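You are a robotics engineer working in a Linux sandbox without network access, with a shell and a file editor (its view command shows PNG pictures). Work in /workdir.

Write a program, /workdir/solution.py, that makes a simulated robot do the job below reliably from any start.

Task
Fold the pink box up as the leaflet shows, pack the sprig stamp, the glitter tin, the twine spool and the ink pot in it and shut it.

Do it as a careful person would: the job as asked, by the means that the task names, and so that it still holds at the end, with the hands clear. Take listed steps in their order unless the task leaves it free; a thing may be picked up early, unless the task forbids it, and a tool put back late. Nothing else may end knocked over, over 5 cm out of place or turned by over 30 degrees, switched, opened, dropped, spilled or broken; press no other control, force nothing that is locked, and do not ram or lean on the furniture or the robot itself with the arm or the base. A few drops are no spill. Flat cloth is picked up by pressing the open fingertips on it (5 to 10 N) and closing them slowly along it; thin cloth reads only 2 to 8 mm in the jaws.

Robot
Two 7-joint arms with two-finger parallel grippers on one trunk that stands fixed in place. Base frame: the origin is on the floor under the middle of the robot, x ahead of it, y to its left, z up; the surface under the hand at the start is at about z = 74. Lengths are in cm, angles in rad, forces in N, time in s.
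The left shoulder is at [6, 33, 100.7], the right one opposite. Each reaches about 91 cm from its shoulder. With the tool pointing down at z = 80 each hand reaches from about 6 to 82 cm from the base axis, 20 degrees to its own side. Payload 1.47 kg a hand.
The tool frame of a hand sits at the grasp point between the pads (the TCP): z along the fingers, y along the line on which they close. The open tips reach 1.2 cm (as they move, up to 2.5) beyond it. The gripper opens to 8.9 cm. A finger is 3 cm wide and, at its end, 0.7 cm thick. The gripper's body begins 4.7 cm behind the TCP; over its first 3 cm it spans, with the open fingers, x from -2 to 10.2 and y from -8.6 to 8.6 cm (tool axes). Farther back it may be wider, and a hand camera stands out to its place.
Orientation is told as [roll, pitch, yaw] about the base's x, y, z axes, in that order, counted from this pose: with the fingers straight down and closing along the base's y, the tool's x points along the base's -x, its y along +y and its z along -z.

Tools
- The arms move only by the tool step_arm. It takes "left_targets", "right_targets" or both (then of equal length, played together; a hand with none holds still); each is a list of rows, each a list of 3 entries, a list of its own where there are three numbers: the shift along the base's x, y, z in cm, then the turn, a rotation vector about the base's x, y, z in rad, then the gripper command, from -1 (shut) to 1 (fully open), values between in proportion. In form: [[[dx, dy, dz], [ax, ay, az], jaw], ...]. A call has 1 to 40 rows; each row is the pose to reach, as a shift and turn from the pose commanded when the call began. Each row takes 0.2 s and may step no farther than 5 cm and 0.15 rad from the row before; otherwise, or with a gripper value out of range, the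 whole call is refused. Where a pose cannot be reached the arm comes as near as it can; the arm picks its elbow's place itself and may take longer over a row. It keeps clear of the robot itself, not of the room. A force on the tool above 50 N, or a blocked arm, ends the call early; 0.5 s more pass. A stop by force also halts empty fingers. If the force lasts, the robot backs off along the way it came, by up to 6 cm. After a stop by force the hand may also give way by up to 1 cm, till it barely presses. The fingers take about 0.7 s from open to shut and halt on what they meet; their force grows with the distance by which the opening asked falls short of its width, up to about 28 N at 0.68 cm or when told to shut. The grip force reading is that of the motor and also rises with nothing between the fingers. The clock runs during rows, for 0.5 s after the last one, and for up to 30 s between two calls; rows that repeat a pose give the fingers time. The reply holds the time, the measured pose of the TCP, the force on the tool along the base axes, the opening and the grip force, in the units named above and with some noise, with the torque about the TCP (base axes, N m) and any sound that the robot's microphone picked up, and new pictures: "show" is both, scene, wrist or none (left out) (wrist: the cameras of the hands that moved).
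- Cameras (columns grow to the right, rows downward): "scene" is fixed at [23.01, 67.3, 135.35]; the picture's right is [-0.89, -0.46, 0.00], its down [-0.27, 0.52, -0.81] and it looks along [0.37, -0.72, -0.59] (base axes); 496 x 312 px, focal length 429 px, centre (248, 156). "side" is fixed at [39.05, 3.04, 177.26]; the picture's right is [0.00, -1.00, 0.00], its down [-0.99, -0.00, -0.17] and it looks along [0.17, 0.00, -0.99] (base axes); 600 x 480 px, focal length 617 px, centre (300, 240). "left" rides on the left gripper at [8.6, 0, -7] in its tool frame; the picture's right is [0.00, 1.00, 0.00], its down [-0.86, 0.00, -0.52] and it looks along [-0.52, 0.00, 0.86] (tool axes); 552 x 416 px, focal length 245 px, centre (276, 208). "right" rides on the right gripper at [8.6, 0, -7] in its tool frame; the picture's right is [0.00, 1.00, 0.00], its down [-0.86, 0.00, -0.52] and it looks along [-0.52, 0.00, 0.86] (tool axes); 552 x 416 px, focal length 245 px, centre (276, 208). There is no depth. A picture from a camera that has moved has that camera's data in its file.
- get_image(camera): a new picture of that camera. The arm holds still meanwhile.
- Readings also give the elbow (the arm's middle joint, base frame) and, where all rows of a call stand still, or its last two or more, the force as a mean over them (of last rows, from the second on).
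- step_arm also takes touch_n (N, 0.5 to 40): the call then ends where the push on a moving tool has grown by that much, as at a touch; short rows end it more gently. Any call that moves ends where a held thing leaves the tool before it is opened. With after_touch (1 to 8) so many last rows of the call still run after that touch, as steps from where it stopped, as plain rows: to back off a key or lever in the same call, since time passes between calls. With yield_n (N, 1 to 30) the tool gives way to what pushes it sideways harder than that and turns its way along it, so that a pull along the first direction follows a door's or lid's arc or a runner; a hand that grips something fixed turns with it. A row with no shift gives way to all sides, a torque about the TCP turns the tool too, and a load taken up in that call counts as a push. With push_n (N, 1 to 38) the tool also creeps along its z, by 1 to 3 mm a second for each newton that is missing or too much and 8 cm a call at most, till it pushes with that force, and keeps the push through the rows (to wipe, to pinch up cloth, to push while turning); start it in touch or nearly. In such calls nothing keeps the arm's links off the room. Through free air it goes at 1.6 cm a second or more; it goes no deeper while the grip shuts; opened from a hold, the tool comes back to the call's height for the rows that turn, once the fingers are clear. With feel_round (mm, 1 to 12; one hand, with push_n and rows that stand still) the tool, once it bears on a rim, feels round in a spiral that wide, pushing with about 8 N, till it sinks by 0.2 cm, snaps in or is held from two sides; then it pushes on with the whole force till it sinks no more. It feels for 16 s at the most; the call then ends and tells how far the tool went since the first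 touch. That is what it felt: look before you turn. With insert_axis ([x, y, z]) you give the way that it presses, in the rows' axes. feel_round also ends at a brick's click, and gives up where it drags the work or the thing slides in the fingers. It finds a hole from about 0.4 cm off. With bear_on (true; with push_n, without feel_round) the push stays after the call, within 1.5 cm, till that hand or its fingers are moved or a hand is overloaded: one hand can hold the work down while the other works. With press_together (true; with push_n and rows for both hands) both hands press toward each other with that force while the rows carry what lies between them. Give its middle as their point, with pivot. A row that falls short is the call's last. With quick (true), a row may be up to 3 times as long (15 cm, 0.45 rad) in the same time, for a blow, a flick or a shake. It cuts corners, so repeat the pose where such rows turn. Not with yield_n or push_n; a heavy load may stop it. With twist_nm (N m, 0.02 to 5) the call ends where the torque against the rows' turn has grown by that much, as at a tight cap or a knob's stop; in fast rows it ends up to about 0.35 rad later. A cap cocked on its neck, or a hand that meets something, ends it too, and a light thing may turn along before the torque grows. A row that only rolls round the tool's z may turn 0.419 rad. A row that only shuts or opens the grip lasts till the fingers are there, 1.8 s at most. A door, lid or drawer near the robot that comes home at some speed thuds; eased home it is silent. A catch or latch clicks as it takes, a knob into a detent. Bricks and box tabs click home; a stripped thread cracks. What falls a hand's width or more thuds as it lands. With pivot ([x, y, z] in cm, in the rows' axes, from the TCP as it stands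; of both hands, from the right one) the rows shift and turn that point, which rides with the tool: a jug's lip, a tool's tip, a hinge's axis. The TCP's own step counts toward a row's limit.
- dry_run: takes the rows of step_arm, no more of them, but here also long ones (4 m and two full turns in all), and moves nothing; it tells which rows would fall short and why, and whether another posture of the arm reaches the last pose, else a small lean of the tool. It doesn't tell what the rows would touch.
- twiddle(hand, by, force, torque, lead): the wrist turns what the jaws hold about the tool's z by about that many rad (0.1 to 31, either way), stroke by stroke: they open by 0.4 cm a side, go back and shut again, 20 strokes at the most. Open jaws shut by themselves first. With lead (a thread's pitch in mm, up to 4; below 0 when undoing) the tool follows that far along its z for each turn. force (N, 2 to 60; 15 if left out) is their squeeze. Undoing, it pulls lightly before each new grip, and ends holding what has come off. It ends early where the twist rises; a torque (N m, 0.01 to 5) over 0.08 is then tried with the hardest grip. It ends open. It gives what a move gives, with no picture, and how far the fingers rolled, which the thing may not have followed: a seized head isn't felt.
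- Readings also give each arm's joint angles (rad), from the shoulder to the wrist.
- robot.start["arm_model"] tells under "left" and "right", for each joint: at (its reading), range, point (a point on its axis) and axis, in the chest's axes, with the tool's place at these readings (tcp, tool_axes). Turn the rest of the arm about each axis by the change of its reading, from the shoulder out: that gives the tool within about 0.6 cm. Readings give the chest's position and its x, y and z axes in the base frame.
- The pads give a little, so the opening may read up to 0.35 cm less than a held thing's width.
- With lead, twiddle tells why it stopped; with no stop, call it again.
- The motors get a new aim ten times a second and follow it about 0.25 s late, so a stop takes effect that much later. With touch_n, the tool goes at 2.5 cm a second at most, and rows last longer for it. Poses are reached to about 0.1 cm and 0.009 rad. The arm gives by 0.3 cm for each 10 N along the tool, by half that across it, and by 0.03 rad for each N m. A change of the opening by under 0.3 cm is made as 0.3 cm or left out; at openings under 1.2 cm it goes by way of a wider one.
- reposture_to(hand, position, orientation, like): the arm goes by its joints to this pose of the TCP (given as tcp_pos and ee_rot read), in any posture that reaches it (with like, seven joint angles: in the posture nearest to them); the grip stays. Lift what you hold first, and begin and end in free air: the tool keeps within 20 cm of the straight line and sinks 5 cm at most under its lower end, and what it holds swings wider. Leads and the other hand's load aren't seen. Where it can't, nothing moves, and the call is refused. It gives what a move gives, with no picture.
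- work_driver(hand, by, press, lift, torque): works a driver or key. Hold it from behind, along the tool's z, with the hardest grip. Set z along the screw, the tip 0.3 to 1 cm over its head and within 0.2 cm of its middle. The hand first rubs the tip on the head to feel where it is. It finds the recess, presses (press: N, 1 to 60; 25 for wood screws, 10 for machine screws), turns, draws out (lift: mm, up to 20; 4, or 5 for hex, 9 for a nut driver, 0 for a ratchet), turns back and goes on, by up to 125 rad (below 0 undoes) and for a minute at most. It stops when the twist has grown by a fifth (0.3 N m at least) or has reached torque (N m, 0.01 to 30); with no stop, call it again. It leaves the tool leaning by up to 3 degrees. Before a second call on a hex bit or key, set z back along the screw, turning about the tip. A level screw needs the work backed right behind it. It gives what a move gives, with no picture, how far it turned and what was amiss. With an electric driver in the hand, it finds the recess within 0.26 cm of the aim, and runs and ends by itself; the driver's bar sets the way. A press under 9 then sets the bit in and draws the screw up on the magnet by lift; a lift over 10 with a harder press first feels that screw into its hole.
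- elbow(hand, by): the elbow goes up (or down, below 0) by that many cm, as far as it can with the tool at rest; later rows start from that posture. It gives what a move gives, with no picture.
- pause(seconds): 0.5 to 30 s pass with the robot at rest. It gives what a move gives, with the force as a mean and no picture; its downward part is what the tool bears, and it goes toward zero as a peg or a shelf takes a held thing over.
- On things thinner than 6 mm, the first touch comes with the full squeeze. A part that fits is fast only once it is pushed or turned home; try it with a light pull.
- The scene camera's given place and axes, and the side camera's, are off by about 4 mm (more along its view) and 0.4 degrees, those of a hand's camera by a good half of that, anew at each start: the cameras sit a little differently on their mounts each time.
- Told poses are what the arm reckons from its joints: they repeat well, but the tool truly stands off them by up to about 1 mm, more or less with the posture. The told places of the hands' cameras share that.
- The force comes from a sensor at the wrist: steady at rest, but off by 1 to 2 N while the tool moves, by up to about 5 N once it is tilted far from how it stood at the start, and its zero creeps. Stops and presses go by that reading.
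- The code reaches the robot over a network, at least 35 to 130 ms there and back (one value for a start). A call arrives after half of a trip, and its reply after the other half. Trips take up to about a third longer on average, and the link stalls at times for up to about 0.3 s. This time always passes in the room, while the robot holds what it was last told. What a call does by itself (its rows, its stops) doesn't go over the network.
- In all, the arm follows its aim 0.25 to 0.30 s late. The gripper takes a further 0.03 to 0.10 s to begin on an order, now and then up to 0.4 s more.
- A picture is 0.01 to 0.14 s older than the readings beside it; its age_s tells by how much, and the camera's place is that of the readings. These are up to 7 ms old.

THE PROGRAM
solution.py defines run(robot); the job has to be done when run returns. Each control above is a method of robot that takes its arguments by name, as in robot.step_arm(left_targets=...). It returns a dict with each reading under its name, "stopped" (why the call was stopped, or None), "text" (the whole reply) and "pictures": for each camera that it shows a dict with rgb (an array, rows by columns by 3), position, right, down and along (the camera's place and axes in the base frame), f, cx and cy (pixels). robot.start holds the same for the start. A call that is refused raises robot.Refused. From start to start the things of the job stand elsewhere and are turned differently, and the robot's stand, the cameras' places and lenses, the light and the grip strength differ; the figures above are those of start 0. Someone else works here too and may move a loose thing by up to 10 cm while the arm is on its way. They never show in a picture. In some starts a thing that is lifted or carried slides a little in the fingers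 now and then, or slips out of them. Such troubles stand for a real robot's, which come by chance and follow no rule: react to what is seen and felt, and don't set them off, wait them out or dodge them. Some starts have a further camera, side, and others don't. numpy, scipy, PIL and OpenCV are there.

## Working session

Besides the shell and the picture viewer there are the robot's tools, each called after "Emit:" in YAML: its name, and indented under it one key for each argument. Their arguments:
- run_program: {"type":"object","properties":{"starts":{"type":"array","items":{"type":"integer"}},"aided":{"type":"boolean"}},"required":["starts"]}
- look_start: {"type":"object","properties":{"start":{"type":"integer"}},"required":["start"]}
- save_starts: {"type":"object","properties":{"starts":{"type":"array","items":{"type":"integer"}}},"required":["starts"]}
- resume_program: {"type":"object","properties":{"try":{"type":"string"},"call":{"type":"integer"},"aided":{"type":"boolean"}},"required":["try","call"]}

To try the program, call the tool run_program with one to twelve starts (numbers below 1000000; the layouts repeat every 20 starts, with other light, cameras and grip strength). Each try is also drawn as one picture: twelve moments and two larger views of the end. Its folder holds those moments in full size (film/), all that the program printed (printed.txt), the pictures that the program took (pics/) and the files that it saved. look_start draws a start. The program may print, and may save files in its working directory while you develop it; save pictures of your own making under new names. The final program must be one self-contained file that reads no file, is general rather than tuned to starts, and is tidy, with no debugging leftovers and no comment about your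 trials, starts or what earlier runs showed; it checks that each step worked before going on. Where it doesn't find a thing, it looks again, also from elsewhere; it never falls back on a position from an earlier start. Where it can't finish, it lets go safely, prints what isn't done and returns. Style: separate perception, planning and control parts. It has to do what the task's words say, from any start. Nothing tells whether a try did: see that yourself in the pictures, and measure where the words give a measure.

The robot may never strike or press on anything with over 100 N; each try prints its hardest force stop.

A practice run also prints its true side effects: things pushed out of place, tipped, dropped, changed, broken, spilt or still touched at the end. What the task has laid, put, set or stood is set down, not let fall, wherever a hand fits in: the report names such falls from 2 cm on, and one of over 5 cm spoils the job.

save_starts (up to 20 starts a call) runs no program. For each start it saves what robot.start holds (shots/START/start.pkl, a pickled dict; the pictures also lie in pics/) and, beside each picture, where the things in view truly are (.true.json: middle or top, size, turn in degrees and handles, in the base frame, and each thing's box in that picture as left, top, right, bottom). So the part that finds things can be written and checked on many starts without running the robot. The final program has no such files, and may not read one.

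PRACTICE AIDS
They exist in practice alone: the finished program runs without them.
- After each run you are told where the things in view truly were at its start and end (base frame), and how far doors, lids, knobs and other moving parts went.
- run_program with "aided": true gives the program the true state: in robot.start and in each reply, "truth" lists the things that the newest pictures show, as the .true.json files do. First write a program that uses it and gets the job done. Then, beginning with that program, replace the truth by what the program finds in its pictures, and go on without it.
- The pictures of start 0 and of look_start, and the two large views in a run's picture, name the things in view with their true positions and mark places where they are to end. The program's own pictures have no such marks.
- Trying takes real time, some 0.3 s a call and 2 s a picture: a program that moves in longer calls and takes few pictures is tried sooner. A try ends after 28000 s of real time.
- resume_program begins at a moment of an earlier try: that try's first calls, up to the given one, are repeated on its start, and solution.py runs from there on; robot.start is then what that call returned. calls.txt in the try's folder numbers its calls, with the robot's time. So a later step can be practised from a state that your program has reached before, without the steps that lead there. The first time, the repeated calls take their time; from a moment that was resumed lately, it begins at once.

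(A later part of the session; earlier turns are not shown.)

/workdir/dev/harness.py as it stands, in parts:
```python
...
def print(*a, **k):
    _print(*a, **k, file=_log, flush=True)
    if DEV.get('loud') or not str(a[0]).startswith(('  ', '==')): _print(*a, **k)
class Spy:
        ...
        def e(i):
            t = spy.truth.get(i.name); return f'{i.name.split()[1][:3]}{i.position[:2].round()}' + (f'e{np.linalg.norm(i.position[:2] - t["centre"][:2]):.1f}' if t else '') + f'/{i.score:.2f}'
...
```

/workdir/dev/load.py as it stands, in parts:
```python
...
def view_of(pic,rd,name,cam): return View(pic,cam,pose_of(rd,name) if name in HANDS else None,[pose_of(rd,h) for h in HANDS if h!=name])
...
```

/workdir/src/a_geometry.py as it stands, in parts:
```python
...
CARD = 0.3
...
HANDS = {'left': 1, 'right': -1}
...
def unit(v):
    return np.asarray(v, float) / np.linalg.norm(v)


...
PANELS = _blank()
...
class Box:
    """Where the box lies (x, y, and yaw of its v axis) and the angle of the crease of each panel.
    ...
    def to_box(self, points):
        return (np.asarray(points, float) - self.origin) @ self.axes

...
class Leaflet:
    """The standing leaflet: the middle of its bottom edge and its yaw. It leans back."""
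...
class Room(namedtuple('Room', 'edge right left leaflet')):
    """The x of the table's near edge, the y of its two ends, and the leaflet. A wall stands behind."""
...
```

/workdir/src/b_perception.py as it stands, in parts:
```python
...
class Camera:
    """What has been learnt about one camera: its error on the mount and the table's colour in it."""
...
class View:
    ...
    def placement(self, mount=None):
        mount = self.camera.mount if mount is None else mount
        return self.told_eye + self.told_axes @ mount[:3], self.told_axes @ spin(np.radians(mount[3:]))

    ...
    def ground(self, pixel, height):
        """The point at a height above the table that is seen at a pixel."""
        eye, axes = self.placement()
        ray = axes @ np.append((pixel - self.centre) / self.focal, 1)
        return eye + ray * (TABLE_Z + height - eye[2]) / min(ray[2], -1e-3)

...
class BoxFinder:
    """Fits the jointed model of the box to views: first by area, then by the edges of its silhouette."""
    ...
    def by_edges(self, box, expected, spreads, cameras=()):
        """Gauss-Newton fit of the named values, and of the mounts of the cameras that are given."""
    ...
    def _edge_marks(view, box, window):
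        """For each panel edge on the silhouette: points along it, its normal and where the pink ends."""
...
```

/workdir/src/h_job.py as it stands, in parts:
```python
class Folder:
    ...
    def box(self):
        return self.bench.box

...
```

Emit:
resume_program:
  try: "070_start20"
  call: 183
  aided: true

```text
start 20: the program ran to its end; ended at 436 s after 23 calls; force stops 0; side effects: kit box is still touched; picture: runs/081_start20/film.png
truly, at the start (base frame, cm): pink box middle [54.3, -2.1, 74.1], turned 157.0 degrees; sprig stamp middle [63.8, -23.6, 75.1], turned 163.0 degrees; pink box inside top [54.2, -2.3, 74.3], turned 157.0 degrees; glitter tin middle [68.3, 29.3, 75.0], turned -11.0 degrees; twine spool middle [73.9, -31.1, 75.0], turned -50.0 degrees; ink pot middle [59.1, 29.6, 75.0], turned 159.0 degrees; pink box left lid wing middle [55.4, -25.0, 74.1], turned to 0.0 degrees (shut 90.0, open 0.0); pink box lid middle [46.4, -20.9, 74.1], turned to -0.0 degrees (shut 90.0, open 0.0); pink box lid flap middle [42.7, -29.6, 74.1], turned to 0.0 degrees (shut 90.0, open 0.0); pink box left back ear middle [60.3, -15.9, 74.1], turned to 0.0 degrees (shut 90.0, open 0.0); pink box back wall middle [50.2, -11.8, 74.1], turned to -0.0 degrees (shut 90.0, open 0.0); pink box right lid wing middle [37.1, -17.3, 74.1], turned to 0.0 degrees (shut 90.0, open 0.0); pink box left side middle [64.3, -6.4, 74.1], turned to 0.0 degrees (shut 90.0, open 0.0); pink box right back ear middle [40.2, -7.5, 74.1], turned to 0.0 degrees (shut 90.0, open 0.0); pink box right side middle [44.2, 2.1, 74.1], turned to 0.0 degrees (shut 90.0, open 0.0); pink box left front ear middle [68.5, 3.5, 74.1], turned to -0.0 degrees (shut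 90.0, open 0.0)
truly, at the end (base frame, cm): pink box middle [54.5, 3.3, 74.1], turned 179.0 degrees; sprig stamp middle [65.6, -43.5, 75.1], turned 163.0 degrees; pink box inside top [54.5, 3.1, 74.3], turned 179.0 degrees; glitter tin middle [68.3, 29.3, 75.0], turned -11.0 degrees; twine spool middle [73.9, -31.1, 75.0], turned -50.0 degrees; ink pot middle [59.1, 29.6, 75.0], turned 159.0 degrees; pink box back wall middle [54.4, -7.1, 74.2], turned to 0.0 degrees (shut 90.0, open 0.0); pink box inner wall middle [54.6, 17.9, 77.5], turned to 3.1 degrees (shut 90.0, open 0.0); pink box left back ear middle [62.4, -4.7, 77.5], turned to 88.6 degrees (shut 90.0, open 0.0); pink box right back ear middle [46.4, -4.5, 77.5], turned to 90.0 degrees (shut 90.0, open 0.0); pink box wall top middle [54.6, 16.0, 75.9], turned to 17.7 degrees (shut 90.0, open 0.0); pink box front wall middle [54.6, 13.6, 74.9], turned to 19.6 degrees (shut 90.0, open 0.0); pink box left side middle [64.5, 3.2, 75.9], turned to 52.1 degrees (shut 90.0, open 0.0); pink box right side middle [44.5, 3.4, 75.9], turned to 52.0 degrees (shut 90.0, open 0.0); pink box left front ear middle [62.4, 11.0, 77.7], turned to 90.1 degrees (shut 90.0, open 0.0); pink box right front ear middle [46.8, 11.2, 77.7], turned to 90.5 degrees (shut 90.0, open 0.0)
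truly, parts that move: pink box left lid wing turns from 90 (shut) to 0 (open) degrees: 0 at the start, 0 to 0 on the way, 0 at the end; pink box lid turns from 90 (shut) to 0 (open) degrees: -0 at the start, -0 to -0 on the way, -0 at the end; pink box lid flap turns from 90 (shut) to 0 (open) degrees: 0 at the start, 0 to 0 on the way, 0 at the end; pink box left back ear turns from 90 (shut) to 0 (open) degrees: 0 at the start, 0 to 88.6 on the way, 88.6 at the end; pink box back wall turns from 90 (shut) to 0 (open) degrees: -0 at the start, -0 to -0 on the way, 0 at the end; pink box right lid wing turns from 90 (shut) to 0 (open) degrees: 0 at the start, 0 to 0 on the way, 0 at the end; pink box left side turns from 90 (shut) to 0 (open) degrees: 0 at the start, 0 to 52.1 on the way, 52.1 at the end; pink box right back ear turns from 90 (shut) to 0 (open) degrees: 0 at the start, 0 to 90 on the way, 90 at the end
11 [-12.77   2.2 ] [-6.8 -0.1] [7, 6, 5]
12 [-12.4    3.07] [-8.2  0.6] [9, 10, 9]
13 [-11.84   3.96] [-9.9  2.5] [9, 16, 14]
14 [-10.33   4.5 ] [-0.3 -0.8] [0, 10, 0]
15 [-9.4   4.88] [-0.4 -0.7] [0, 10, 0]
waited [-9.4   4.89] [-0.2 -0.5] [0, 10, 0]
down [-14.11   0.54] [-0.5 -0.5] [0, 10, 0]
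coax [-12.22   3.08] [-1.5 -0.9] [8, 20, 6]
coax [-7.35  7.28] [-3.4  0.9] [40, 36, 14]
off [-15.29   9.15] [-0.5 -0.9] [20, 18, 3]
```

```bash
cd /workdir; cat src/b_perception.py
```

```text
# ======================================================================================
# Perception
# ======================================================================================

Item = namedtuple('Item', 'name position yaw score')
Fit = namedtuple('Fit', 'box agreement spread')


class Camera:
    """What has been learnt about one camera: its error on the mount and the table's colour in it."""
    MOUNT_SPREAD = (0.25, 0.25, 0.3, 0.25, 0.25, 0.25)

    def __init__(self):
        self.mount = np.zeros(6)
        self.white = None


class View:
    """One picture with its geometry, its colour maps and a mask of what the hands hide."""

    def __init__(self, picture, camera, own=None, others=()):
        self.camera = camera
        self.told_eye = np.array(picture['position'], float)
        self.told_axes = np.array([picture['right'], picture['down'], picture['along']], float).T
        self.focal = float(picture['f'])
        self.centre = vec(picture['cx'], picture['cy']) - 0.5
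        rgb = cv2.GaussianBlur(np.asarray(picture['rgb'], np.float32), (0, 0), 0.7)
        self.size = rgb.shape[:2]
        self._mask_hands(rgb, own, others)
        if camera.white is None:
            camera.white = self._table_colour(rgb)
        self._map_colours(rgb)

    def placement(self, mount=None):
        mount = self.camera.mount if mount is None else mount
        return self.told_eye + self.told_axes @ mount[:3], self.told_axes @ spin(np.radians(mount[3:]))

    def pixels(self, points, mount=None):
        eye, axes = self.placement(mount)
        return self._flatten((points - eye) @ axes)

    def _flatten(self, local):
        return local[..., :2] / np.maximum(local[..., 2:], 1e-3) * self.focal + self.centre

    def ground(self, pixel, height):
        """The point at a height above the table that is seen at a pixel."""
        eye, axes = self.placement()
        ray = axes @ np.append((pixel - self.centre) / self.focal, 1)
        return eye + ray * (TABLE_Z + height - eye[2]) / min(ray[2], -1e-3)

    def sample(self, image, pixels):
        flat = np.clip(pixels, -9, 9999).reshape(-1, 2).astype(np.float32)
        grid = np.resize(flat, (-(-len(flat) // 1000) * 1000, 2)).reshape(-1, 1000, 2)
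        values = cv2.remap(np.asarray(image, np.float32), grid, None, cv2.INTER_LINEAR)
        return values.ravel()[:len(flat)].reshape(pixels.shape[:-1])

    def paint(self, polygons, shrink=1):
        """A mask of flat polygons, cut off where they pass behind the camera."""
        eye, axes = self.placement()
        mask = np.zeros((self.size[0] // shrink, self.size[1] // shrink), np.uint8)
        for polygon in polygons:
            local = (polygon - eye) @ axes
            if local[:, 2].min() < 1:
                kept = []
                for a, b in zip(local, np.roll(local, -1, 0)):
                    if a[2] >= 1:
                        kept.append(a)
                    if (a[2] >= 1) != (b[2] >= 1):
                        kept.append(a + (b - a) * (1 - a[2]) / (b[2] - a[2]))
                local = np.array(kept)
            if len(local) > 2:
                corners = (self._flatten(local) + 0.5) / shrink - 0.5
                cv2.fillPoly(mask, [np.round(corners * 8).astype(np.int32)], 1, shift=3)
        return mask

    def paint_hulls(self, clouds):
        eye, axes = self.placement()
        mask = np.zeros(self.size, np.uint8)
        for cloud in clouds:
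            local = (cloud - eye) @ axes
            local = local[local[:, 2] > 1]
            if len(local) > 2:
                hull = cv2.convexHull(np.round(self._flatten(local) * 8).astype(np.int32))
                cv2.fillConvexPoly(mask, hull, 1, shift=3)
        return mask

    def _mask_hands(self, rgb, own, others):
        clouds = [part for pose in others for part in hand_parts(pose)]
        hidden = self.paint_hulls(clouds + (hand_parts(own)[:4] if own else []))
        if own:
            hidden[int(0.88 * self.size[0]):] = 1
        self.clear = cv2.dilate(hidden, np.ones((11, 11), np.uint8)) == 0
        self.clear[[0, -1], :] = self.clear[:, [0, -1]] = False

    def _table_colour(self, rgb):
        """The least red part of the surface before the robot is the bare table."""
        pixels = self.pixels(block((44, 62), (-45, 45), (TABLE_Z, TABLE_Z), 1.0))
        pixels = pixels[self.sample(self.clear, pixels) > 0.99]
        smooth = cv2.GaussianBlur(rgb, (0, 0), 2.0)
        colours = np.stack([self.sample(smooth[..., k], pixels) for k in range(3)], 1)
        order = np.argsort(colours[:, 0] / (colours[:, 1] + 1))
        return np.median(colours[order[len(order) // 20:len(order) // 3]], 0)

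    def _map_colours(self, rgb):
        """The card is the table's grey with a third more red, as far as the picture has room for it."""
        white = self.camera.white
        red, green, blue = (rgb * (white[1] / white) + 4).transpose(2, 0, 1).astype(np.float32)
        self.redder, self.bluer = np.log(red / green), np.log(blue / green)
        self.light = green / np.float32(white[1])
        self.clipped = rgb[..., 0] > 250
        headroom = np.log((255 * white[1] / white[0] + 4) / green).astype(np.float32)
        hue_fits = np.clip((self.bluer + 0.17) / 0.1, 0, 1) * np.clip((0.33 - self.bluer) / 0.1, 0, 1)
        self.chroma = (red - green) * hue_fits
        self.pink = np.clip(self.redder / np.clip(headroom, 0.03, 0.24), 0, 1) * hue_fits
        self.warm = self.bluer < -0.12
        self.purple = (self.bluer > 0.28) & (self.redder > 0.03)
        self.grey = (np.abs(self.redder) < 0.07) & (np.abs(self.bluer) < 0.09) & (self.light > 0.5)
        self.trust = self.clear * np.clip(headroom / 0.05, 0, 1) * (self.light > 0.25)

    def evidence(self, room):
        """At half size: +1 where the card is seen, -1 where it is seen not to be, else 0."""
        votes = np.clip(self.pink * 3 - 1.4, -1, 1) * self.trust * ~(self.warm | self.purple)
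        on_leaflet = np.minimum(votes, 0) * self.paint([room.leaflet.board()])
        votes = np.where(self.paint(room.backdrop()), on_leaflet, votes).astype(np.float32)
        return cv2.resize(votes, (self.size[1] // 2, self.size[0] // 2), interpolation=cv2.INTER_AREA)


def climb(score, start, steps, rounds=4):
    """Pattern search over the named values; the steps halve with each round."""
    best, top = dict(start), score(start)
    for shrink in 2.0 ** np.arange(rounds):
        for _ in range(25):
            before = top
            for name, step in steps.items():
                for change in (step / shrink, -step / shrink):
                    trial = {**best, name: best[name] + change}
                    value = score(trial)
                    if value > top:
                        best, top = trial, value
                        break
            if top == before:
                break
    return best, top


def sweep(name, high=112, low=0):
    """The angles at which a crease is looked for."""
    return [{name: float(angle)} for angle in range(low, high + 1, 8)]


class BoxFinder:
    """Fits the jointed model of the box to views: first by area, then by the edges of its silhouette."""

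    def __init__(self, views, room):
        self.views = views
        self.votes = [view.evidence(room) for view in views]
        self.eyes = [view.placement()[0] for view in views]
        self.card_seen = sum(float(np.maximum(votes, 0).sum()) for votes in self.votes) + 1

    def agreement(self, box):
        """1 when the model covers all the pink and nothing else."""
        return sum(float(votes[view.paint(box.outlines(eye).values(), 2) > 0].sum())
                   for view, votes, eye in zip(self.views, self.votes, self.eyes)) / self.card_seen

    def anywhere(self, model):
        """Searches the whole table for a box with the model's creases."""
        spots = [view.ground(np.median(np.argwhere(votes > 0.5), 0)[::-1] * 2, CARD)
                 for view, votes in zip(self.views, self.votes) if (votes > 0.5).sum() > 100]
        if not spots:
            return model
        middle = np.mean(spots, 0)
        offset = model.to_box(np.vstack(list(model.outlines().values())))[:, 1].mean()
        results = [climb(lambda values: self.agreement(model.having(values)),
                         {'x': middle[0] - offset * cos(yaw), 'y': middle[1] - offset * sin(yaw), 'yaw': yaw},
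                         {'x': 4.0, 'y': 4.0, 'yaw': 12.0}) for yaw in range(15, 360, 30)]
        return Box({**model.values, **max(results, key=lambda result: result[1])[0]})

    def by_area(self, box, spreads, choices):
        """Takes the best of each list of choices for the creases, then adjusts all that has a spread."""
        def score(values):
            strain = sum(min(((values[name] - box[name]) / spread) ** 2, 9) for name, spread in spreads.items())
            return self.agreement(box.having(values)) - 2e-4 * strain

        best = {name: box[name] for name in spreads}
        for _ in range(2 if choices else 1):
            for options in choices:
                best = max([best] + [{**best, **option} for option in options], key=score)
            best = climb(score, best, {name: min(spread, 8.0) for name, spread in spreads.items()}, 3)[0]
        return box.having(best)

    def by_edges(self, box, expected, spreads, cameras=()):
        """Gauss-Newton fit of the named values, and of the mounts of the cameras that are given."""
        names = list(spreads)
        prior = np.concatenate([[expected[name] for name in names], np.zeros(6 * len(cameras))])
        sigma = np.concatenate([list(spreads.values()), Camera.MOUNT_SPREAD * len(cameras)])
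        state = np.concatenate([[box[name] for name in names]] + [camera.mount for camera in cameras])

        def unpack(values):
            return box.having(dict(zip(names, values))), dict(zip(cameras, values[len(names):].reshape(-1, 6)))

        for window in (9, 6, 4, 3, 3):
            marks = [self._edge_marks(view, unpack(state)[0], window) for view in self.views]

            def misses(values):
                trial, mounts = unpack(values)
                placed, parts = trial.placements(), [np.zeros(0)]
                for view, view_marks in zip(self.views, marks):
                    for name, flat, normal, seen in view_marks:
                        pixels = view.pixels(flat @ placed[name][0].T + placed[name][1], mounts.get(view.camera))
                        parts.append((pixels - seen) @ normal)
                return np.concatenate(parts)

            miss = misses(state)
            slopes = np.stack([(misses(state + 0.02 * e) - miss) / 0.02 for e in np.eye(len(state))], 1)
            weight = 0.25 / (1 + (miss / (window / 4)) ** 2)
            pull = 1 / (sigma ** 2 + ((state - prior) / 2) ** 2)
            stiffness = slopes.T @ (slopes * weight[:, None]) + np.diag(pull)
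            state = state - np.linalg.solve(stiffness, slopes.T @ (weight * miss) + pull * (state - prior))
            for camera, mount in unpack(state)[1].items():
                camera.mount = mount
        fitted = unpack(state)[0]
        return Fit(fitted, self.agreement(fitted), dict(zip(names, np.sqrt(np.diag(np.linalg.inv(stiffness))))))

    @staticmethod
    def _edge_marks(view, box, window):
        """For each panel edge on the silhouette: points along it, its normal and where the pink ends."""
        eye, axes = view.placement()
        faces, placed = box.outlines(eye), box.placements()
        covered = view.paint(faces.values())
        offsets = np.arange(-window - 3, window + 3.01, 0.5)
        kernel = np.concatenate([np.arange(1, 6), np.arange(5, 0, -1) * -1]) / 15
        marks = []
        for name, face in faces.items():
            matrix, shift = placed[name]
            for a, b in zip(face, np.roll(face, -1, 0)):
                count = int(np.linalg.norm(b - a) / 0.6)
                points = a + (b - a) * ((np.arange(count) + 0.5) / max(count, 1))[:, None]
                points = points[(points - eye) @ axes[:, 2] > 3]
                if len(points) < 2:
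                    continue
                pixels = view.pixels(points)
                along = pixels[-1] - pixels[0]
                normal = vec(along[1], -along[0]) / (np.linalg.norm(along) + 1e-9)
                inward = np.cross(matrix[:, 2], b - a)
                inward = inward * np.sign(inward @ (face.mean(0) - a))
                if (view.pixels(points[0] + 0.1 * unit(inward)) - pixels[0]) @ normal > 0:
                    normal = -normal
                probes = pixels[:, None] + offsets[:, None] * normal
                inside = view.sample(covered, probes)
                usable = ((view.sample(view.clear, probes).min(1) > 0.5)
                          & (inside[:, (offsets > 2) & (offsets < 6)].max(1) < 0.5)
                          & (inside[:, (offsets < -1) & (offsets > -4)].min(1) > 0.5))
                if not usable.any():
                    continue
                chroma, pink = view.sample(view.chroma, probes[usable]), view.sample(view.pink, probes[usable])
                drop = np.lib.stride_tricks.sliding_window_view(chroma, len(kernel), 1) @ kernel
                rows, peak = np.arange(len(drop)), np.clip(drop.argmax(1), 1, drop.shape[1] - 2)
                left, top, right = (drop[rows, peak + k] for k in (-1, 0, 1))
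                found = ((top > 3) & (top >= left) & (top >= right)
                         & (pink[rows, peak] > 0.55) & (pink[rows, peak + len(kernel) - 1] < 0.45))
                where = offsets[peak] + 2.25 + 0.25 * (right - left) / (2 * top - left - right + 1e-6)
                if found.any():
                    marks.append((name, (points[usable][found] - shift) @ matrix, normal,
                                  (pixels[usable] + where[:, None] * normal)[found]))
        return marks


def find_room(views):
    """Finds the table's edges in a plan of 1 cm cells, and then the leaflet. None if either is not seen."""
    xs, ys = np.arange(14.0, 80.0), np.arange(-60.0, 61.0)
    cells = np.stack(np.meshgrid(xs, ys, [TABLE_Z], indexing='ij'), -1)[:, :, 0]
    seen = surface = 0
    for view in views:
        pixels = view.pixels(cells)
        clear = view.sample(view.clear, pixels) > 0.99
        seen = seen + clear
        surface = surface + clear * view.sample(view.grey | (view.pink > 0.6), pixels)
    middle = np.abs(ys) < 40
    share = (surface[:, middle].sum(1) + 0.1) / (seen[:, middle].sum(1) + 1)
    rise = [share[k:k + 4].mean() - share[k - 4:k].mean() for k in range(4, 40)]
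    if max(rise) < 0.4:
        return None
    k = 4 + int(np.argmax(rise))
    edge = xs[k] + 1.5 - np.clip(share[k - 2:k + 2] / share[k + 2], 0, 1).sum()
    across = ys[middle | (surface[k + 2:k + 22].sum(0) > 0.5 * seen[k + 2:k + 22].sum(0))]
    leaflet = find_leaflet(views, edge)
    return leaflet and Room(edge, across[0], across[-1], leaflet)


LEAFLET_PRINT = [[(15.7, 5.3), (11.4, 8.6), (4.7, 6.2), (4.9, 4.1), (9.5, 1.2), (15.7, 3.8)],
                 [(-6.8, 1.1), (-6.8, 7.9), (-13.3, 7.9), (-13.3, 1.1)],
                 [(-11.5, 13.7), (-15.2, 16.2), (-19.0, 13.7), (-15.2, 11.2)]]


def find_leaflet(views, edge):
    """Finds the leaflet by its largest pink drawings, each of which has white paper round it."""
    inner, outer = [], []
    for drawing in map(np.array, LEAFLET_PRINT):
        middle = drawing.mean(0)
        rim = np.vstack([drawing + (np.roll(drawing, -1, 0) - drawing) * t for t in (0, 0.33, 0.67)]) - middle
        grown = rim / np.linalg.norm(rim, axis=1, keepdims=True)
        inner += [middle + rim - grown * gap for gap in (0.6, 1.6)]
        outer += [middle + rim + grown * gap for gap in (0.6, 1.0)]
    spots = np.vstack(inner + outer)
    signs = np.repeat([1.0, -1.0], len(spots) // 2) / len(spots)
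    votes = [((2 * view.pink - 1) * view.trust).astype(np.float32) for view in views]

    def scores(places):
        points = np.array([Leaflet(**place).on_board(spots) for place in places])
        return sum(view.sample(image, view.pixels(points)) for view, image in zip(views, votes)) @ signs

    places = [{'x': edge + depth, 'y': y, 'yaw': yaw} for depth in np.arange(24.0, 50.0, 1.5)
              for y in np.arange(-18.0, 18.1, 1.5) for yaw in (-8.0, 0.0, 8.0)]
    results = [climb(lambda place: scores([place])[0], places[k], {'x': 1.0, 'y': 1.0, 'yaw': 4.0}, 3)
               for k in np.argsort(-scores(places))[:5]]
    place, score = max(results, key=lambda result: result[1])
    return Leaflet(**place) if score > 0.3 else None


class ItemFinder:
    """Finds the items by their colour and tells them apart by hue and silhouette."""
    HUES = {'sprig stamp': (0.15, 0.6), 'glitter tin': (-0.2, 0.4), 'twine spool': (0.5, 2.0)}
    COLOURED = {'sprig stamp': (1.0, 0.0), 'glitter tin': (0.92, 1.0), 'twine spool': (1.0, 0.0),
                'ink pot': (1.0, 0.45)}

    def __init__(self, view, room):
        self.view, self.room = view, room
        self.allowed = view.clear & (view.paint([room.leaflet.board(0.3)]) == 0)

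    def find(self):
        view, items = self.view, []
        for colour, names in ((view.purple, ['ink pot']), (view.warm, list(self.HUES))):
            mask = cv2.morphologyEx((colour & self.allowed).astype(np.uint8), cv2.MORPH_OPEN, np.ones((2, 2)))
            mask = cv2.morphologyEx(mask, cv2.MORPH_CLOSE, np.ones((5, 5)))
            _, labels, stats, _ = cv2.connectedComponentsWithStats(mask)
            for label in np.flatnonzero(stats[1:, cv2.CC_STAT_AREA] > 30) + 1:
                items.append(self._identify((labels == label) & colour, names))
        return [item for item in items if item and item.score > 0.45]

    def _identify(self, blob, names):
        view = self.view
        hull = cv2.convexHull(np.argwhere(blob)[:, ::-1].astype(np.float32))
        eye, axes = view.placement()
        spot = view.ground(np.argwhere(blob).mean(0)[::-1], 1.2)
        area = cv2.contourArea(hull) * ((spot - eye) @ axes[:, 2] / view.focal) ** 2
        if not (3 < area < 90 and self.room.on_table(spot, 0.5)):
            return None
        filled = cv2.fillConvexPoly(np.zeros(view.size, np.uint8), hull.astype(np.int32), 1)
        rim = cv2.dilate(filled, np.ones((9, 9))) > cv2.dilate(filled, np.ones((5, 5)))
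        if (view.warm & self.allowed)[rim].mean() > 0.4:
            return None
        unclipped = blob & ~view.clipped
        sample = unclipped if unclipped.sum() > 0.15 * blob.sum() else blob
        hue = np.median(view.redder[sample]) / np.median(-view.bluer[sample])
        item = max((self._match(name, hull, spot, hue) for name in names), key=lambda match: match.score)
        return item._replace(score=item.score * self.allowed[rim].mean())

    def _match(self, name, hull, spot, hue):
        shape, (share, bottom) = ITEMS[name], self.COLOURED[name]
        levels = [UP * shape.height * bottom, UP * shape.height]
        area = cv2.contourArea(hull)

        def overlap(place):
            ring = share * footprint(shape, place['yaw']) + vec(place['x'], place['y'], TABLE_Z)
            model = cv2.convexHull(self.view.pixels(np.vstack([ring + z for z in levels])).astype(np.float32))
            common = cv2.intersectConvexConvex(hull, model)[0]
            return common / (area + cv2.contourArea(model) - common)

        steps = {'x': 0.6, 'y': 0.6, **({} if shape.round else {'yaw': 10.0})}
        starts = [{'x': spot[0], 'y': spot[1], 'yaw': yaw} for yaw in range(0, 1 if shape.round else 180, 15)]
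        place, score = climb(overlap, max(starts, key=overlap), steps)
        low, high = self.HUES.get(name, (hue, hue))
        score -= min(0.3, 2 * max(low - hue, hue - high, 0))
        return Item(name, vec(place['x'], place['y'], TABLE_Z), place['yaw'], score)


def find_items(views, room):
    """The best sighting at each place, of four items at the most."""
    items = []
    for item in sorted((item for view in views for item in ItemFinder(view, room).find()), key=lambda i: -i.score):
        if all(np.linalg.norm(item.position - other.position) > 3.2 for other in items):
            items.append(item)
    return items[:len(ITEMS)]
```

```bash
cd /workdir; grep -h "calib" runs/0{58,62,65,70}_start*/log.txt | cut -c1-170; cat dev/load.py; cat dev/res.py
```

```text
  calib v21 err uv [0.08 0.06] yaw -0.5  [ 0.16  0.15  0.41  0.55 -0.1   0.62] [ 0.12  0.09 -0.01 -0.12 -0.39  0.83] edge 39.3 ends -53 43 [79.78 -5.5 ]
  calib v16 err uv [0.1  0.04] yaw -0.3  [ 0.22 -0.01  0.39  0.29 -0.27  0.34] [ 0.33 -0.14  0.7   0.14  0.02  0.56] edge 40.2 ends -44 54 [77.44  3.75]
  calib v13 err uv [-0.08 -0.06] yaw 0.6  [-0.07 -0.06 -0.11 -0.14  0.34 -0.59] [-0.05  0.16  0.23  0.13 -0.11 -0.66] edge 25.4 ends -48 48 [58.95  3.25]
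  calib v19 err uv [-0.03  0.04] yaw -0.3  [ 0.13  0.16  0.28 -0.13 -0.08  0.41] [-0.09  0.04  0.57 -0.12 -0.14  0.05] edge 38.9 ends -43 53 [82.41  6.  ]
  calib v20 err uv [-0.04  0.25] yaw 0.1  [-0.19  0.2   0.44 -0.23  0.35 -0.63] [-0.09 -0.15 -0.07  0.23 -0.03 -0.45] edge 25.0 ends -48 48 [63.21 -5.25]
  calib v17 err uv [ 0.02 -0.14] yaw -0.3  [ 0.26 -0.08  0.19 -0.01 -0.35  0.3 ] [ 0.05  0.02 -0.18 -0.38  0.23  0.1 ] edge 34.9 ends -48 48 [74.62  0.  ]
  calib v13 err uv [0.02 0.13] yaw -0.3  [ 0.12  0.29 -0.2  -0.05 -0.04  0.14] [ 0.02 -0.02  0.04  0.01 -0.13  0.15] edge 20.5 ends -48 48 [60.48  4.  ]
  calib v16 err uv [0.03 0.13] yaw -0.2  [-0.05  0.05 -0.47  0.11  0.09  0.33] [ 0.1  -0.09 -0.22  0.02 -0.19  0.04] edge 25.5 ends -48 48 [64.73 -3.5 ]
  calib v13 err uv [-0.06 -0.07] yaw 0.7  [-0.03 -0.09 -0.09 -0.16  0.28 -0.61] [-0.05  0.12  0.26  0.09 -0.1  -0.65] edge 25.4 ends -48 48 [58.44  3.25]
  calib v21 err uv [-0.02  0.22] yaw 0.6  [-0.18  0.2   0.44 -0.28  0.29 -0.56] [-0.08 -0.16 -0.06  0.23 -0.05 -0.35] edge 25.0 ends -48 48 [63.22 -5.25]
  calib v19 err uv [-0.    0.04] yaw -0.0  [-0.34  0.15  0.66 -0.03  0.18 -0.29] [-0.03  0.03  0.18  0.22  0.3  -0.46] edge 34.9 ends -49 49 [72.6  10.25]
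  calib v13 err uv [-0.04  0.06] yaw -0.0  [ 0.08 -0.05 -0.08 -0.05  0.26 -0.03] [-0.16 -0.03  0.12  0.14  0.09 -0.38] edge 35.4 ends -48 48 [72.92  0.  ]
  calib v17 err uv [ 0.05 -0.13] yaw -0.2  [ 0.36 -0.07  0.19 -0.01 -0.45  0.27] [ 0.1   0.06 -0.17 -0.32  0.15  0.08] edge 34.9 ends -48 48 [74.63  0.  ]
  calib v14 err uv [0.03 0.16] yaw -0.5  [ 0.12  0.28 -0.21 -0.08 -0.02  0.13] [ 0.02 -0.03  0.03  0.   -0.11  0.11] edge 20.5 ends -48 48 [60.46  4.  ]
  calib v19 err uv [0.03 0.11] yaw 0.1  [ 0.08  0.04  0.11  0.11 -0.    0.19] [ 0.33  0.01 -0.09  0.04 -0.09  0.72] edge 29.6 ends -49 48 [69.8 -0.5]
  calib v16 err uv [ 0.03 -0.  ] yaw -0.0  [ 0.14 -0.01  0.4   0.29 -0.12  0.31] [ 0.4  -0.15  0.7   0.1  -0.02  0.49] edge 40.3 ends -44 54 [77.27  4.  ]
  calib v17 err uv [-0.  0.] yaw -0.7  [ 0.09  0.11 -0.05  0.06 -0.06  0.2 ] [ 0.19  0.01 -0.1  -0.02 -0.2   0.18] edge 35.4 ends -48 48 [74.44  0.  ]
  calib v18 err uv [0.04 0.03] yaw -0.5  [ 0.09  0.19  0.28 -0.06 -0.08  0.54] [-0.08  0.05  0.56 -0.11 -0.17  0.14] edge 38.9 ends -43 53 [82.4  6. ]
  calib v19 err uv [-0.07  0.26] yaw 0.9  [-0.18  0.19  0.49 -0.27  0.33 -0.69] [-0.1  -0.13 -0.09  0.24 -0.03 -0.46] edge 25.0 ends -48 48 [63.21 -5.25]
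  calib v14 err uv [-0.06  0.12] yaw -0.6  [ 0.39  0.17 -0.5  -0.1  -0.44  0.44] [ 0.18 -0.16  0.29 -0.15  0.07  0.56] edge 25.2 ends -49 48 [61.97  6.75]
  calib v17 err uv [ 0.   -0.12] yaw -0.1  [ 0.36 -0.08  0.18 -0.02 -0.46  0.29] [ 0.06  0.06 -0.18 -0.29  0.17  0.12] edge 34.9 ends -48 48 [74.39  0.  ]
  calib v13 err uv [0.07 0.04] yaw -0.7  [0.16 0.18 0.33 0.07 0.05 0.53] [ 0.09  0.11 -0.05  0.05 -0.43  0.42] edge 30.4 ends -48 48 [66.42 -1.  ]
  calib v12 err uv [-0.06  0.04] yaw -0.2  [0.33 0.2  0.03 0.14 0.02 0.61] [ 0.29  0.11  0.23 -0.19 -0.15  0.33] edge 29.8 ends -48 48 [70.52 -2.5 ]
  calib v20 err uv [-0.09 -0.06] yaw 0.8  [-0.18 -0.02 -0.2  -0.12  0.04 -0.36] [-0.29  0.05  0.18  0.09  0.27 -0.21] edge 25.5 ends -48 48 [60.46  2.25]
  calib v14 err uv [-0.04  0.15] yaw -0.4  [ 0.1   0.28 -0.19 -0.07 -0.01  0.11] [ 0.03 -0.02  0.04  0.03 -0.12  0.11] edge 20.5 ends -48 48 [60.46  4.  ]
  calib v16 err uv [-0.04 -0.04] yaw 0.0  [-0.13 -0.16  0.31 -0.09  0.09 -0.53] [-0.19  0.11 -0.07  0.14  0.25 -0.4 ] edge 25.1 ends -48 48 [64.88  0.  ]
  calib v19 err uv [0.01 0.27] yaw 0.2  [-0.16  0.21  0.48 -0.2   0.32 -0.71] [-0.11 -0.11 -0.08  0.27  0.03 -0.45] edge 25.0 ends -48 48 [62.98 -5.25]
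  calib v13 err uv [0.05 0.08] yaw -0.6  [-0.1   0.03 -0.03 -0.12 -0.28  0.05] [ 0.12  0.13  0.49 -0.07  0.01  0.1 ] edge 25.3 ends -49 49 [65.52  6.75]
  calib v14 err uv [-0.02  0.12] yaw 0.0  [ 0.39  0.18 -0.48 -0.05 -0.42  0.38] [ 0.15 -0.16  0.3  -0.17  0.11  0.46] edge 25.2 ends -49 48 [62.2   6.75]
  calib v15 err uv [ 0.01 -0.03] yaw 0.1  [-0.05 -0.1   0.7   0.1  -0.02 -0.04] [ 0.   -0.04  0.24  0.02  0.32 -0.36] edge 39.7 ends -54 44 [80.15 -5.75]
  calib v13 err uv [-0.08  0.2 ] yaw 0.1  [0.23 0.08 0.38 0.21 0.07 0.42] [-0.    0.18  0.17 -0.07 -0.19  0.25] edge 35.0 ends -48 48 [74.51 -1.25]
  calib v22 err uv [-0.02 -0.06] yaw 0.4  [-0.22 -0.06 -0.24 -0.17 -0.02 -0.66] [-0.35  0.01 -0.33  0.1   0.44 -0.52] edge 35.3 ends -48 48 [73.55 10.5 ]
  calib v13 err uv [0.   0.02] yaw -0.9  [0.16 0.18 0.28 0.07 0.06 0.55] [ 0.07  0.09 -0.04  0.   -0.44  0.35] edge 30.4 ends -48 48 [66.69 -1.5 ]
  calib v16 err uv [-0.02  0.1 ] yaw -0.3  [-0.08  0.03 -0.47  0.1   0.09  0.4 ] [ 0.1  -0.06 -0.23  0.04 -0.18  0.11] edge 25.5 ends -48 48 [64.47 -3.5 ]
import glob,json,pickle,sys,time
for f in sorted(glob.glob('/workdir/src/*.py')): exec(compile(open(f).read(),f,'exec'))
np.set_printoptions(precision=2,suppress=True,linewidth=200)
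from PIL import Image
def pose_of(rd,h): return Pose(np.array(rd[h+'_tcp_pos']),Rotation.from_euler('xyz',rd[h+'_ee_rot']).as_matrix()@TOOL_DOWN,max(0,rd[h+'_opening']))
def view_of(pic,rd,name,cam): return View(pic,cam,pose_of(rd,name) if name in HANDS else None,[pose_of(rd,h) for h in HANDS if h!=name])
def truth_of(s):
    T={}
    for f in glob.glob(f'/workdir/shots/{s}/pics/*.true.json'):
        for t in json.load(open(f))['things']: T[t['name']]=t
    return T
def rundir(r):
    r,_,s=str(r).partition(':'); return glob.glob(f'/workdir/runs/{int(r):03d}_start{s or chr(42)}')[0]
def saved(r,k,cams=None):
    S=pickle.load(open(f'{rundir(r)}/v{k:03d}.pkl','rb')); c=(cams or {}).get(S['name'])
    if c is None: c=Camera(); c.mount,c.white=S['cams'][S['name']]
    S['view']=view_of(S['pic'],S['rd'],S['name'],c); S['box']=Box(*S['box'])
    if S['room']:
        lf=Leaflet(0,0,0); lf.origin,lf.axes=S['room'][1:]; S['room']=Room(*S['room'][0],lf)
    return S
def overlay(view,pic,box=None,room=None,items=(),k=2):
    im=cv2.resize(np.asarray(pic['rgb'],np.uint8),None,fx=k,fy=k,interpolation=cv2.INTER_CUBIC)
    m=cv2.resize(view.clear.astype(np.uint8),None,fx=k,fy=k,interpolation=0); cv2.drawContours(im,cv2.findContours(m,cv2.RETR_LIST,2)[0],-1,(255,255,0),1)
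    eye,ax=view.placement()
    def poly(P,c):
        for a,b in zip(P,np.roll(P,-1,0)):
            q=a+(b-a)*np.linspace(0,1,12)[:,None]; q=q[(q-eye)@ax[:,2]>1]
            if len(q)>1: cv2.polylines(im,[np.round(((view.pixels(q)+.5)*k-.5)*8).astype(np.int32)],False,c,1,cv2.LINE_AA,3)
    if box:
        for P in box.outlines(eye).values(): poly(P,(0,60,255))
    if room: poly(room.leaflet.board(),(0,160,0))
    for s in items:
        P=footprint(ITEMS[s.name],s.yaw)+s.position+UP*ITEMS[s.name].height; poly(P[cv2.convexHull(view.pixels(P).astype(np.float32),returnPoints=False).ravel()],(0,160,0))
    return im
def sheet(ims,cols,w,out='/workdir/v/m.png',labels=None):
    ims=[cv2.resize(i,(w,int(w*416/552)),interpolation=cv2.INTER_AREA) for i in ims]
    for i,l in zip(ims,labels or []): cv2.putText(i,str(l),(4,18),0,.6,(255,255,0),2)
    ims+=[ims[0]*0]*(-len(ims)%cols)
    Image.fromarray(np.vstack([np.hstack(ims[i:i+cols]) for i in range(0,len(ims),cols)])).save(out)
exec(open('/workdir/dev/load.py').read())
r=sys.argv[1]; ks=list(map(int,sys.argv[2:]))
last=pickle.load(open(f'{rundir(r)}/s1.pkl','rb')); cams={}
for n,(m,w) in last['cams'].items(): c=cams[n]=Camera(); c.mount,c.white=m.copy(),w
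box=Box(*last['box']); print(box.origin,box['yaw'])
acc={}
for k in ks:
    S=saved(r,k,cams); v=S['view']; eye=v.placement()[0]; placed=box.placements()
    for name,flat,normal,seen in BoxFinder._edge_marks(v,box,4):
        if len(flat)<3: continue
        d=unit((flat[-1]-flat[0])*(1,1,0)); n=np.array([d[1],-d[0],0]); 
        if n@(flat.mean(0)-PANELS[name].outline.mean(0))<0: n=-n
        g=box.to_box([v.ground(p,CARD) for p in seen]); e=box.to_box(eye)
        off=(g-flat)@n; slope=((e-flat)@n/(e[2]-0.3))
        acc.setdefault((name,tuple(n[:2].round(1))),[]).append((k,np.median(off),slope.mean(),np.linalg.norm(e-flat.mean(0))))
for key,L in acc.items(): print(f'{key[0]:15}{np.array(key[1])}',' '.join(f'{o:+.2f}({s:+.1f})' for k,o,s,d in L))
```

```bash
cd /workdir; cat > dev/calx.py <<'E'
exec(open('/workdir/dev/load.py').read())
import re, os
def true_box(S, box):
    T = S['truth']; t = T.get('pink box')
    if not t: return None
    return np.array(t['centre'][:2])
def case(d):
    log = open(d + '/log.txt').read()
    m = re.search(r'calib v(\d+)', log)
    if not m or '== 1' not in log: return None
    k = int(m.group(1)); part = log.split('== 1', 1)[1].split('== 3')[0]
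    looks = [int(x) for x in re.findall(r'look v(\d+) c\d+', part)][:16]
    return k, looks
def load(d, k, cams):
    S = pickle.load(open(f'{d}/v{k:03d}.pkl', 'rb')); c = cams[S['name']]
    if c.white is None: c.white = S['cams'][S['name']][1]
    S['view'] = view_of(S['pic'], S['rd'], S['name'], c)
    lf = Leaflet(0, 0, 0); lf.origin, lf.axes = S['room'][1:]; S['room'] = Room(*S['room'][0], lf)
    return S
def evaluate(d, variants):
    c = case(d)
    if not c: return
    k, looks = c; cams = {h: Camera() for h in HANDS}
    C = [load(d, j, cams) for j in range(k - 5, k + 1)]; room = C[0]['room']; box0 = Box(*C[0]['box'])
    T = [load(d, j, cams) for j in looks]
    out = []
    for name, fn in variants.items():
        for cam in cams.values(): cam.mount = np.zeros(6); cam.bias = 0.0
        fn([S['view'] for S in C], room, box0, list(cams.values()))
        errs = []
        for j, S in zip(looks, T):
            t = true_box(S, None)
            if t is None: continue
            b = Box(*pickle.load(open(f'{d}/f{j:03d}.pkl', 'rb')))
            fit = BoxFinder([S['view']], room).by_edges(b, b, {'x': 0.5, 'y': 0.5, 'yaw': 1.5})
            errs.append(fit.box.origin[:2] - t)
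        errs = np.array(errs)
        out.append((name, np.sqrt((errs ** 2).mean(0)), np.abs(errs).max(), [cam.mount.copy() for cam in cams.values()]))
    return out
def std(spread):
    def fn(views, room, box, cams):
        Camera.MOUNT_SPREAD = spread
        BoxFinder(views, room).by_edges(box, box, {'x': 1.0, 'y': 1.0, 'yaw': 3.0}, cams)
    return fn
if __name__ == '__main__':
    variants = {'none': lambda *a: None, 'now': std((0.25, 0.25, 0.3, 0.25, 0.25, 0.25)), 'tight': std((0.1, 0.1, 0.15, 0.08, 0.08, 0.08)), 'tighter': std((0.05, 0.05, 0.08, 0.04, 0.04, 0.03))}
    tot = {n: [] for n in variants}
    for d in sorted(glob.glob('/workdir/runs/070_*') + glob.glob('/workdir/runs/065_*')):
        o = evaluate(d, variants)
        if not o: continue
        print(d[-11:], ' | '.join(f'{n} {r} {m:.2f}' for n, r, m, _ in o), flush=True)
        for n, r, m, _ in o: tot[n].append([*r, m])
    for n in tot: print(n, np.mean(tot[n], 0))
E
time python3 dev/calx.py
```

```text
065_start10 none [0.2  0.24] 0.49 | now [0.07 0.16] 0.36 | tight [0.09 0.13] 0.32 | tighter [0.12 0.11] 0.30
065_start11 none [0.09 0.12] 0.21 | now [0.06 0.13] 0.21 | tight [0.07 0.1 ] 0.18 | tighter [0.08 0.09] 0.19
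065_start13 none [0.23 0.18] 0.39 | now [0.08 0.13] 0.34 | tight [0.08 0.12] 0.33 | tighter [0.09 0.11] 0.34
065_start15 none [0.28 0.15] 0.46 | now [0.13 0.27] 0.44 | tight [0.13 0.25] 0.40 | tighter [0.12 0.23] 0.38
/065_start2 none [0.2  0.25] 0.46 | now [0.1  0.25] 0.44 | tight [0.11 0.21] 0.34 | tighter [0.16 0.19] 0.30
/065_start3 none [0.13 0.09] 0.20 | now [0.07 0.14] 0.23 | tight [0.08 0.11] 0.16 | tighter [0.09 0.1 ] 0.19
/065_start4 none [0.24 0.2 ] 0.44 | now [0.1  0.18] 0.28 | tight [0.11 0.14] 0.24 | tighter [0.14 0.09] 0.21
/065_start5 none [0.22 0.27] 0.61 | now [0.09 0.16] 0.31 | tight [0.09 0.13] 0.25 | tighter [0.12 0.09] 0.22
/065_start6 none [0.13 0.13] 0.29 | now [0.09 0.16] 0.28 | tight [0.1  0.13] 0.24 | tighter [0.11 0.12] 0.26
/065_start7 none [0.21 0.23] 0.37 | now [0.08 0.17] 0.26 | tight [0.08 0.15] 0.22 | tighter [0.08 0.15] 0.21
070_start14 none [0.16 0.1 ] 0.30 | now [0.12 0.18] 0.36 | tight [0.14 0.12] 0.26 | tighter [0.17 0.08] 0.27
070_start15 none [0.28 0.15] 0.45 | now [0.12 0.29] 0.52 | tight [0.13 0.26] 0.51 | tighter [0.13 0.23] 0.39
070_start17 none [0.19 0.22] 0.36 | now [0.05 0.15] 0.33 | tight [0.06 0.14] 0.32 | tighter [0.06 0.14] 0.29
/070_start2 none [0.17 0.2 ] 0.44 | now [0.1  0.21] 0.35 | tight [0.1  0.17] 0.29 | tighter [0.14 0.16] 0.30
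070_start20 none [0.19 0.29] 0.74 | now [0.1 0.1] 0.23 | tight [0.1  0.09] 0.18 | tighter [0.11 0.09] 0.20
070_start21 none [0.27 0.24] 0.44 | now [0.19 0.21] 0.46 | tight [0.19 0.19] 0.47 | tighter [0.19 0.19] 0.47
070_start36 none [0.24 0.18] 0.41 | now [0.16 0.29] 0.49 | tight [0.15 0.23] 0.39 | tighter [0.18 0.16] 0.29
/070_start4 none [0.24 0.16] 0.42 | now [0.1  0.16] 0.25 | tight [0.11 0.12] 0.20 | tighter [0.14 0.09] 0.23
/070_start9 none [0.14 0.26] 0.46 | now [0.07 0.11] 0.17 | tight [0.07 0.13] 0.21 | tighter [0.08 0.14] 0.22
none [0.2  0.19 0.42]
now [0.1  0.18 0.33]
tight [0.11 0.15 0.29]
tighter [0.12 0.13 0.28]
real	2m55.663s
user	2m49.192s
sys	0m1.449s
```

```bash
cd /workdir; cat > dev/edges.py <<'E'
exec(open('/workdir/dev/calx.py').read().split("if __name__")[0])
rows = []
for d in sorted(glob.glob('/workdir/runs/070_*') + glob.glob('/workdir/runs/065_*') + glob.glob('/workdir/runs/062_*') + glob.glob('/workdir/runs/058_*')):
    c = case(d)
    if not c: continue
    k, _ = c; cams = {h: Camera() for h in HANDS}
    C = [load(d, j, cams) for j in range(k - 5, k + 1)]; T = {}
    for S in C: T.update(S['truth'])
    axis = [T['pink box' + n]['centre'][:2] for n in (' inner wall', ' wall top', ' front wall', '', ' back wall', ' lid', ' lid flap') if 'pink box' + n in T]
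    A = np.array(axis); u, s, vt = np.linalg.svd(A - A.mean(0)); dv = vt[0] * np.sign(vt[0] @ (A[-1] - A[0]))
    o = np.array(T['pink box']['centre'][:2]); o = A.mean(0) + dv * ((o - A.mean(0)) @ dv)
    box = Box({'x': o[0], 'y': o[1], 'yaw': np.degrees(np.arctan2(dv[1], dv[0]))})
    if len(rows) == 0: print({n[9:]: box.to_box(t['centre']).round(2).tolist() for n, t in T.items() if n.startswith('pink box')}); print({n[9:]: t.get('size') for n, t in T.items() if n.startswith('pink box')})
    for i, S in enumerate(C):
        v = S['view']; eye = v.placement()[0]; e = box.to_box(eye)
        for name, flat, normal, seen in BoxFinder._edge_marks(v, box, 7):
            if len(flat) < 2: continue
            dd = unit((flat[-1] - flat[0]) * (1, 1, 0)); n = np.array([dd[1], -dd[0], 0])
            if n @ (flat.mean(0) - PANELS[name].outline.mean(0)) < 0: n = -n
            g = box.to_box([v.ground(p, CARD) for p in seen]); off = np.median((g - flat) @ n)
            slope = ((e - flat) @ n / (e[2] - 0.3)).mean()
            g1 = box.to_box([v.ground(p + normal, CARD) for p in seen]); cm_px = np.median((g1 - g) @ n)
            rows.append((d, i, name, tuple(n[:2].round(1) + 0.0), off, slope, cm_px, len(flat)))
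pickle.dump(rows, open('/tmp/edges.pkl', 'wb'))
keys = sorted({(r[2], r[3]) for r in rows})
for key in keys:
    R = np.array([r[4:] for r in rows if (r[2], r[3]) == key])
    if len(R) < 15: continue
    s = f'{key[0]:15}{np.array(key[1])} n{len(R):4}'
    for lo, hi in ((-9, -0.7), (-0.7, -0.2), (-0.2, 0.2), (0.2, 0.6), (0.6, 9)):
        m = (R[:, 1] > lo) & (R[:, 1] <= hi)
        s += f' | {np.median(R[m, 0]):+.2f} ({m.sum():3}) {np.median(R[m, 2]):.2f}' if m.sum() > 5 else ' |' + ' ' * 17
    print(s)
E
time python3 dev/edges.py
```

```text
Traceback (most recent call last):
  File "/workdir/dev/edges.py", line 13, in <module>
    if len(rows) == 0: print({n[9:]: box.to_box(t['centre']).round(2).tolist() for n, t in T.items() if n.startswith('pink box')}); print({n[9:]: t.get('size') for n, t in T.items() if n.startswith('pink box')})
                                                ~^^^^^^^^^^
KeyError: 'centre'

real	0m0.563s
user	0m0.662s
sys	0m0.053s
```

```bash
cd /workdir; sed -i "s/if n.startswith('pink box')})/if n.startswith('pink box') and 'centre' in t})/g" dev/edges.py; time python3 dev/edges.py
```

```text
{'': [-0.01, -0.0, 0.2], 'right side': [-10.92, 0.03, 0.2], 'right front ear': [-10.93, -10.69, 0.2], 'front wall': [-0.01, -10.41, 0.2], 'wall top': [-0.03, -13.01, 0.2], 'inner wall': [0.05, -15.52, 0.2], 'right back ear': [-10.92, 10.34, 0.2], 'back wall': [-0.0, 10.41, 0.2], 'left side': [10.91, -0.03, 0.2], 'left front ear': [10.89, -10.64, 0.2], 'left back ear': [10.91, 10.39, 0.2], 'lid': [-0.03, 20.32, 0.1], 'right lid wing': [-9.92, 20.6, 0.2], 'lid flap': [0.03, 29.73, 0.2], 'left lid wing': [9.9, 20.65, 0.2]}
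{'': [17.3, 16.3, 0.3], 'right side': None, 'right front ear': None, 'front wall': None, 'wall top': None, 'inner wall': None, 'right back ear': None, 'back wall': None, 'left side': None, 'left front ear': None, 'left back ear': None, 'lid': None, 'right lid wing': None, 'lid flap': None, 'left lid wing': None}
far back ear   [0. 1.] n  67 |                  | +0.08 ( 10) 0.09 | +0.07 ( 57) 0.14 |                  |                 
far back ear   [0.9 0.5] n  78 | -0.05 ( 25) 0.16 | +0.00 ( 53) 0.10 |                  |                  |                 
far back ear   [1. 0.] n 108 | -0.04 ( 48) 0.17 | +0.02 ( 60) 0.10 |                  |                  |                 
far front ear  [ 0. -1.] n  73 | +0.17 ( 31) 0.14 | -0.02 ( 42) 0.14 |                  |                  |                 
far front ear  [ 0.9 -0.4] n  61 | -0.04 ( 61) 0.17 |                  |                  |                  |                 
far front ear  [1. 0.] n  76 | -0.07 ( 42) 0.17 | +0.04 ( 34) 0.09 |                  |                  |                 
far side       [1. 0.] n 136 | -0.01 ( 68) 0.17 | +0.07 ( 68) 0.10 |                  |                  |                 
far wing       [0.4 0.9] n  76 | +0.16 ( 53) 0.16 | +0.07 ( 23) 0.15 |                  |                  |                 
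far wing       [ 0.8 -0.6] n 130 | -0.34 ( 10) 0.16 | -0.12 (113) 0.15 | +0.06 (  7) 0.10 |                  |                 
far wing       [ 0.9 -0.4] n  65 | -0.14 ( 33) 0.16 | -0.07 ( 32) 0.10 |                  |                  |                 
far wing       [1. 0.] n  89 | -0.01 ( 55) 0.17 | +0.09 ( 34) 0.09 |                  |                  |                 
flap           [-1.   0.3] n  81 |                  | +0.10 ( 34) 0.11 | +0.13 ( 47) 0.11 |                  |                 
flap           [0. 1.] n  81 | +0.15 ( 47) 0.10 | +0.04 ( 34) 0.13 |                  |                  |                 
flap           [1.  0.3] n  60 | +0.05 ( 36) 0.17 | +0.05 ( 24) 0.06 |                  |                  |                 
inner wall     [-1.  -0.1] n 114 |                  | +0.07 ( 47) 0.11 | +0.16 ( 67) 0.11 |                  |                 
inner wall     [ 0. -1.] n 356 | -0.05 (205) 0.11 | -0.01 (151) 0.12 |                  |                  |                 
inner wall     [ 1.  -0.1] n  96 | +0.10 ( 55) 0.16 | +0.11 ( 41) 0.06 |                  |                  |                 
lid            [-1.  0.] n  47 |                  | +0.04 ( 18) 0.10 | +0.20 ( 29) 0.12 |                  |                 
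lid            [0. 1.] n  30 | +0.06 ( 21) 0.13 | +0.06 (  9) 0.10 |                  |                  |                 
lid            [1. 0.] n  19 | -0.18 ( 17) 0.16 |                  |                  |                  |                 
near back ear  [-1.  0.] n 193 |                  | -0.04 (126) 0.11 | +0.06 ( 67) 0.11 |                  |                 
near back ear  [-0.9  0.5] n 163 | +0.01 ( 22) 0.11 | -0.08 (107) 0.10 | +0.01 ( 34) 0.11 |                  |                 
near back ear  [0. 1.] n 196 | +0.09 ( 10) 0.09 | +0.08 ( 96) 0.11 | +0.07 ( 90) 0.10 |                  |                 
near front ear [-1.  0.] n 178 |                  | -0.03 (110) 0.11 | +0.04 ( 68) 0.11 |                  |                 
near front ear [-0.9 -0.4] n 101 | -0.12 ( 19) 0.12 | +0.01 ( 48) 0.10 | -0.02 ( 34) 0.11 |                  |                 
near front ear [ 0. -1.] n  99 | +0.09 ( 40) 0.12 | -0.03 ( 59) 0.11 |                  |                  |                 
near side      [-1.  0.] n 202 |                  | +0.02 (135) 0.11 | +0.08 ( 67) 0.11 |                  |                 
near wing      [-1.  0.] n 193 |                  | +0.02 (126) 0.11 | +0.12 ( 67) 0.11 |                  |                 
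near wing      [-0.9 -0.4] n 169 |                  | -0.11 ( 58) 0.10 | -0.07 ( 78) 0.10 | +0.00 ( 33) 0.12 |                 
near wing      [-0.8 -0.6] n 376 |                  | -0.14 ( 62) 0.10 | -0.04 (244) 0.10 | -0.05 ( 70) 0.12 |                 
near wing      [-0.4  0.9] n  82 | +0.13 ( 36) 0.11 | +0.18 ( 46) 0.11 |                  |                  |                 
near wing      [-0.2 -1. ] n  23 |                  |                  | +0.01 ( 16) 0.10 |                  |                 
real	0m7.075s
user	0m6.603s
sys	0m0.119s
```

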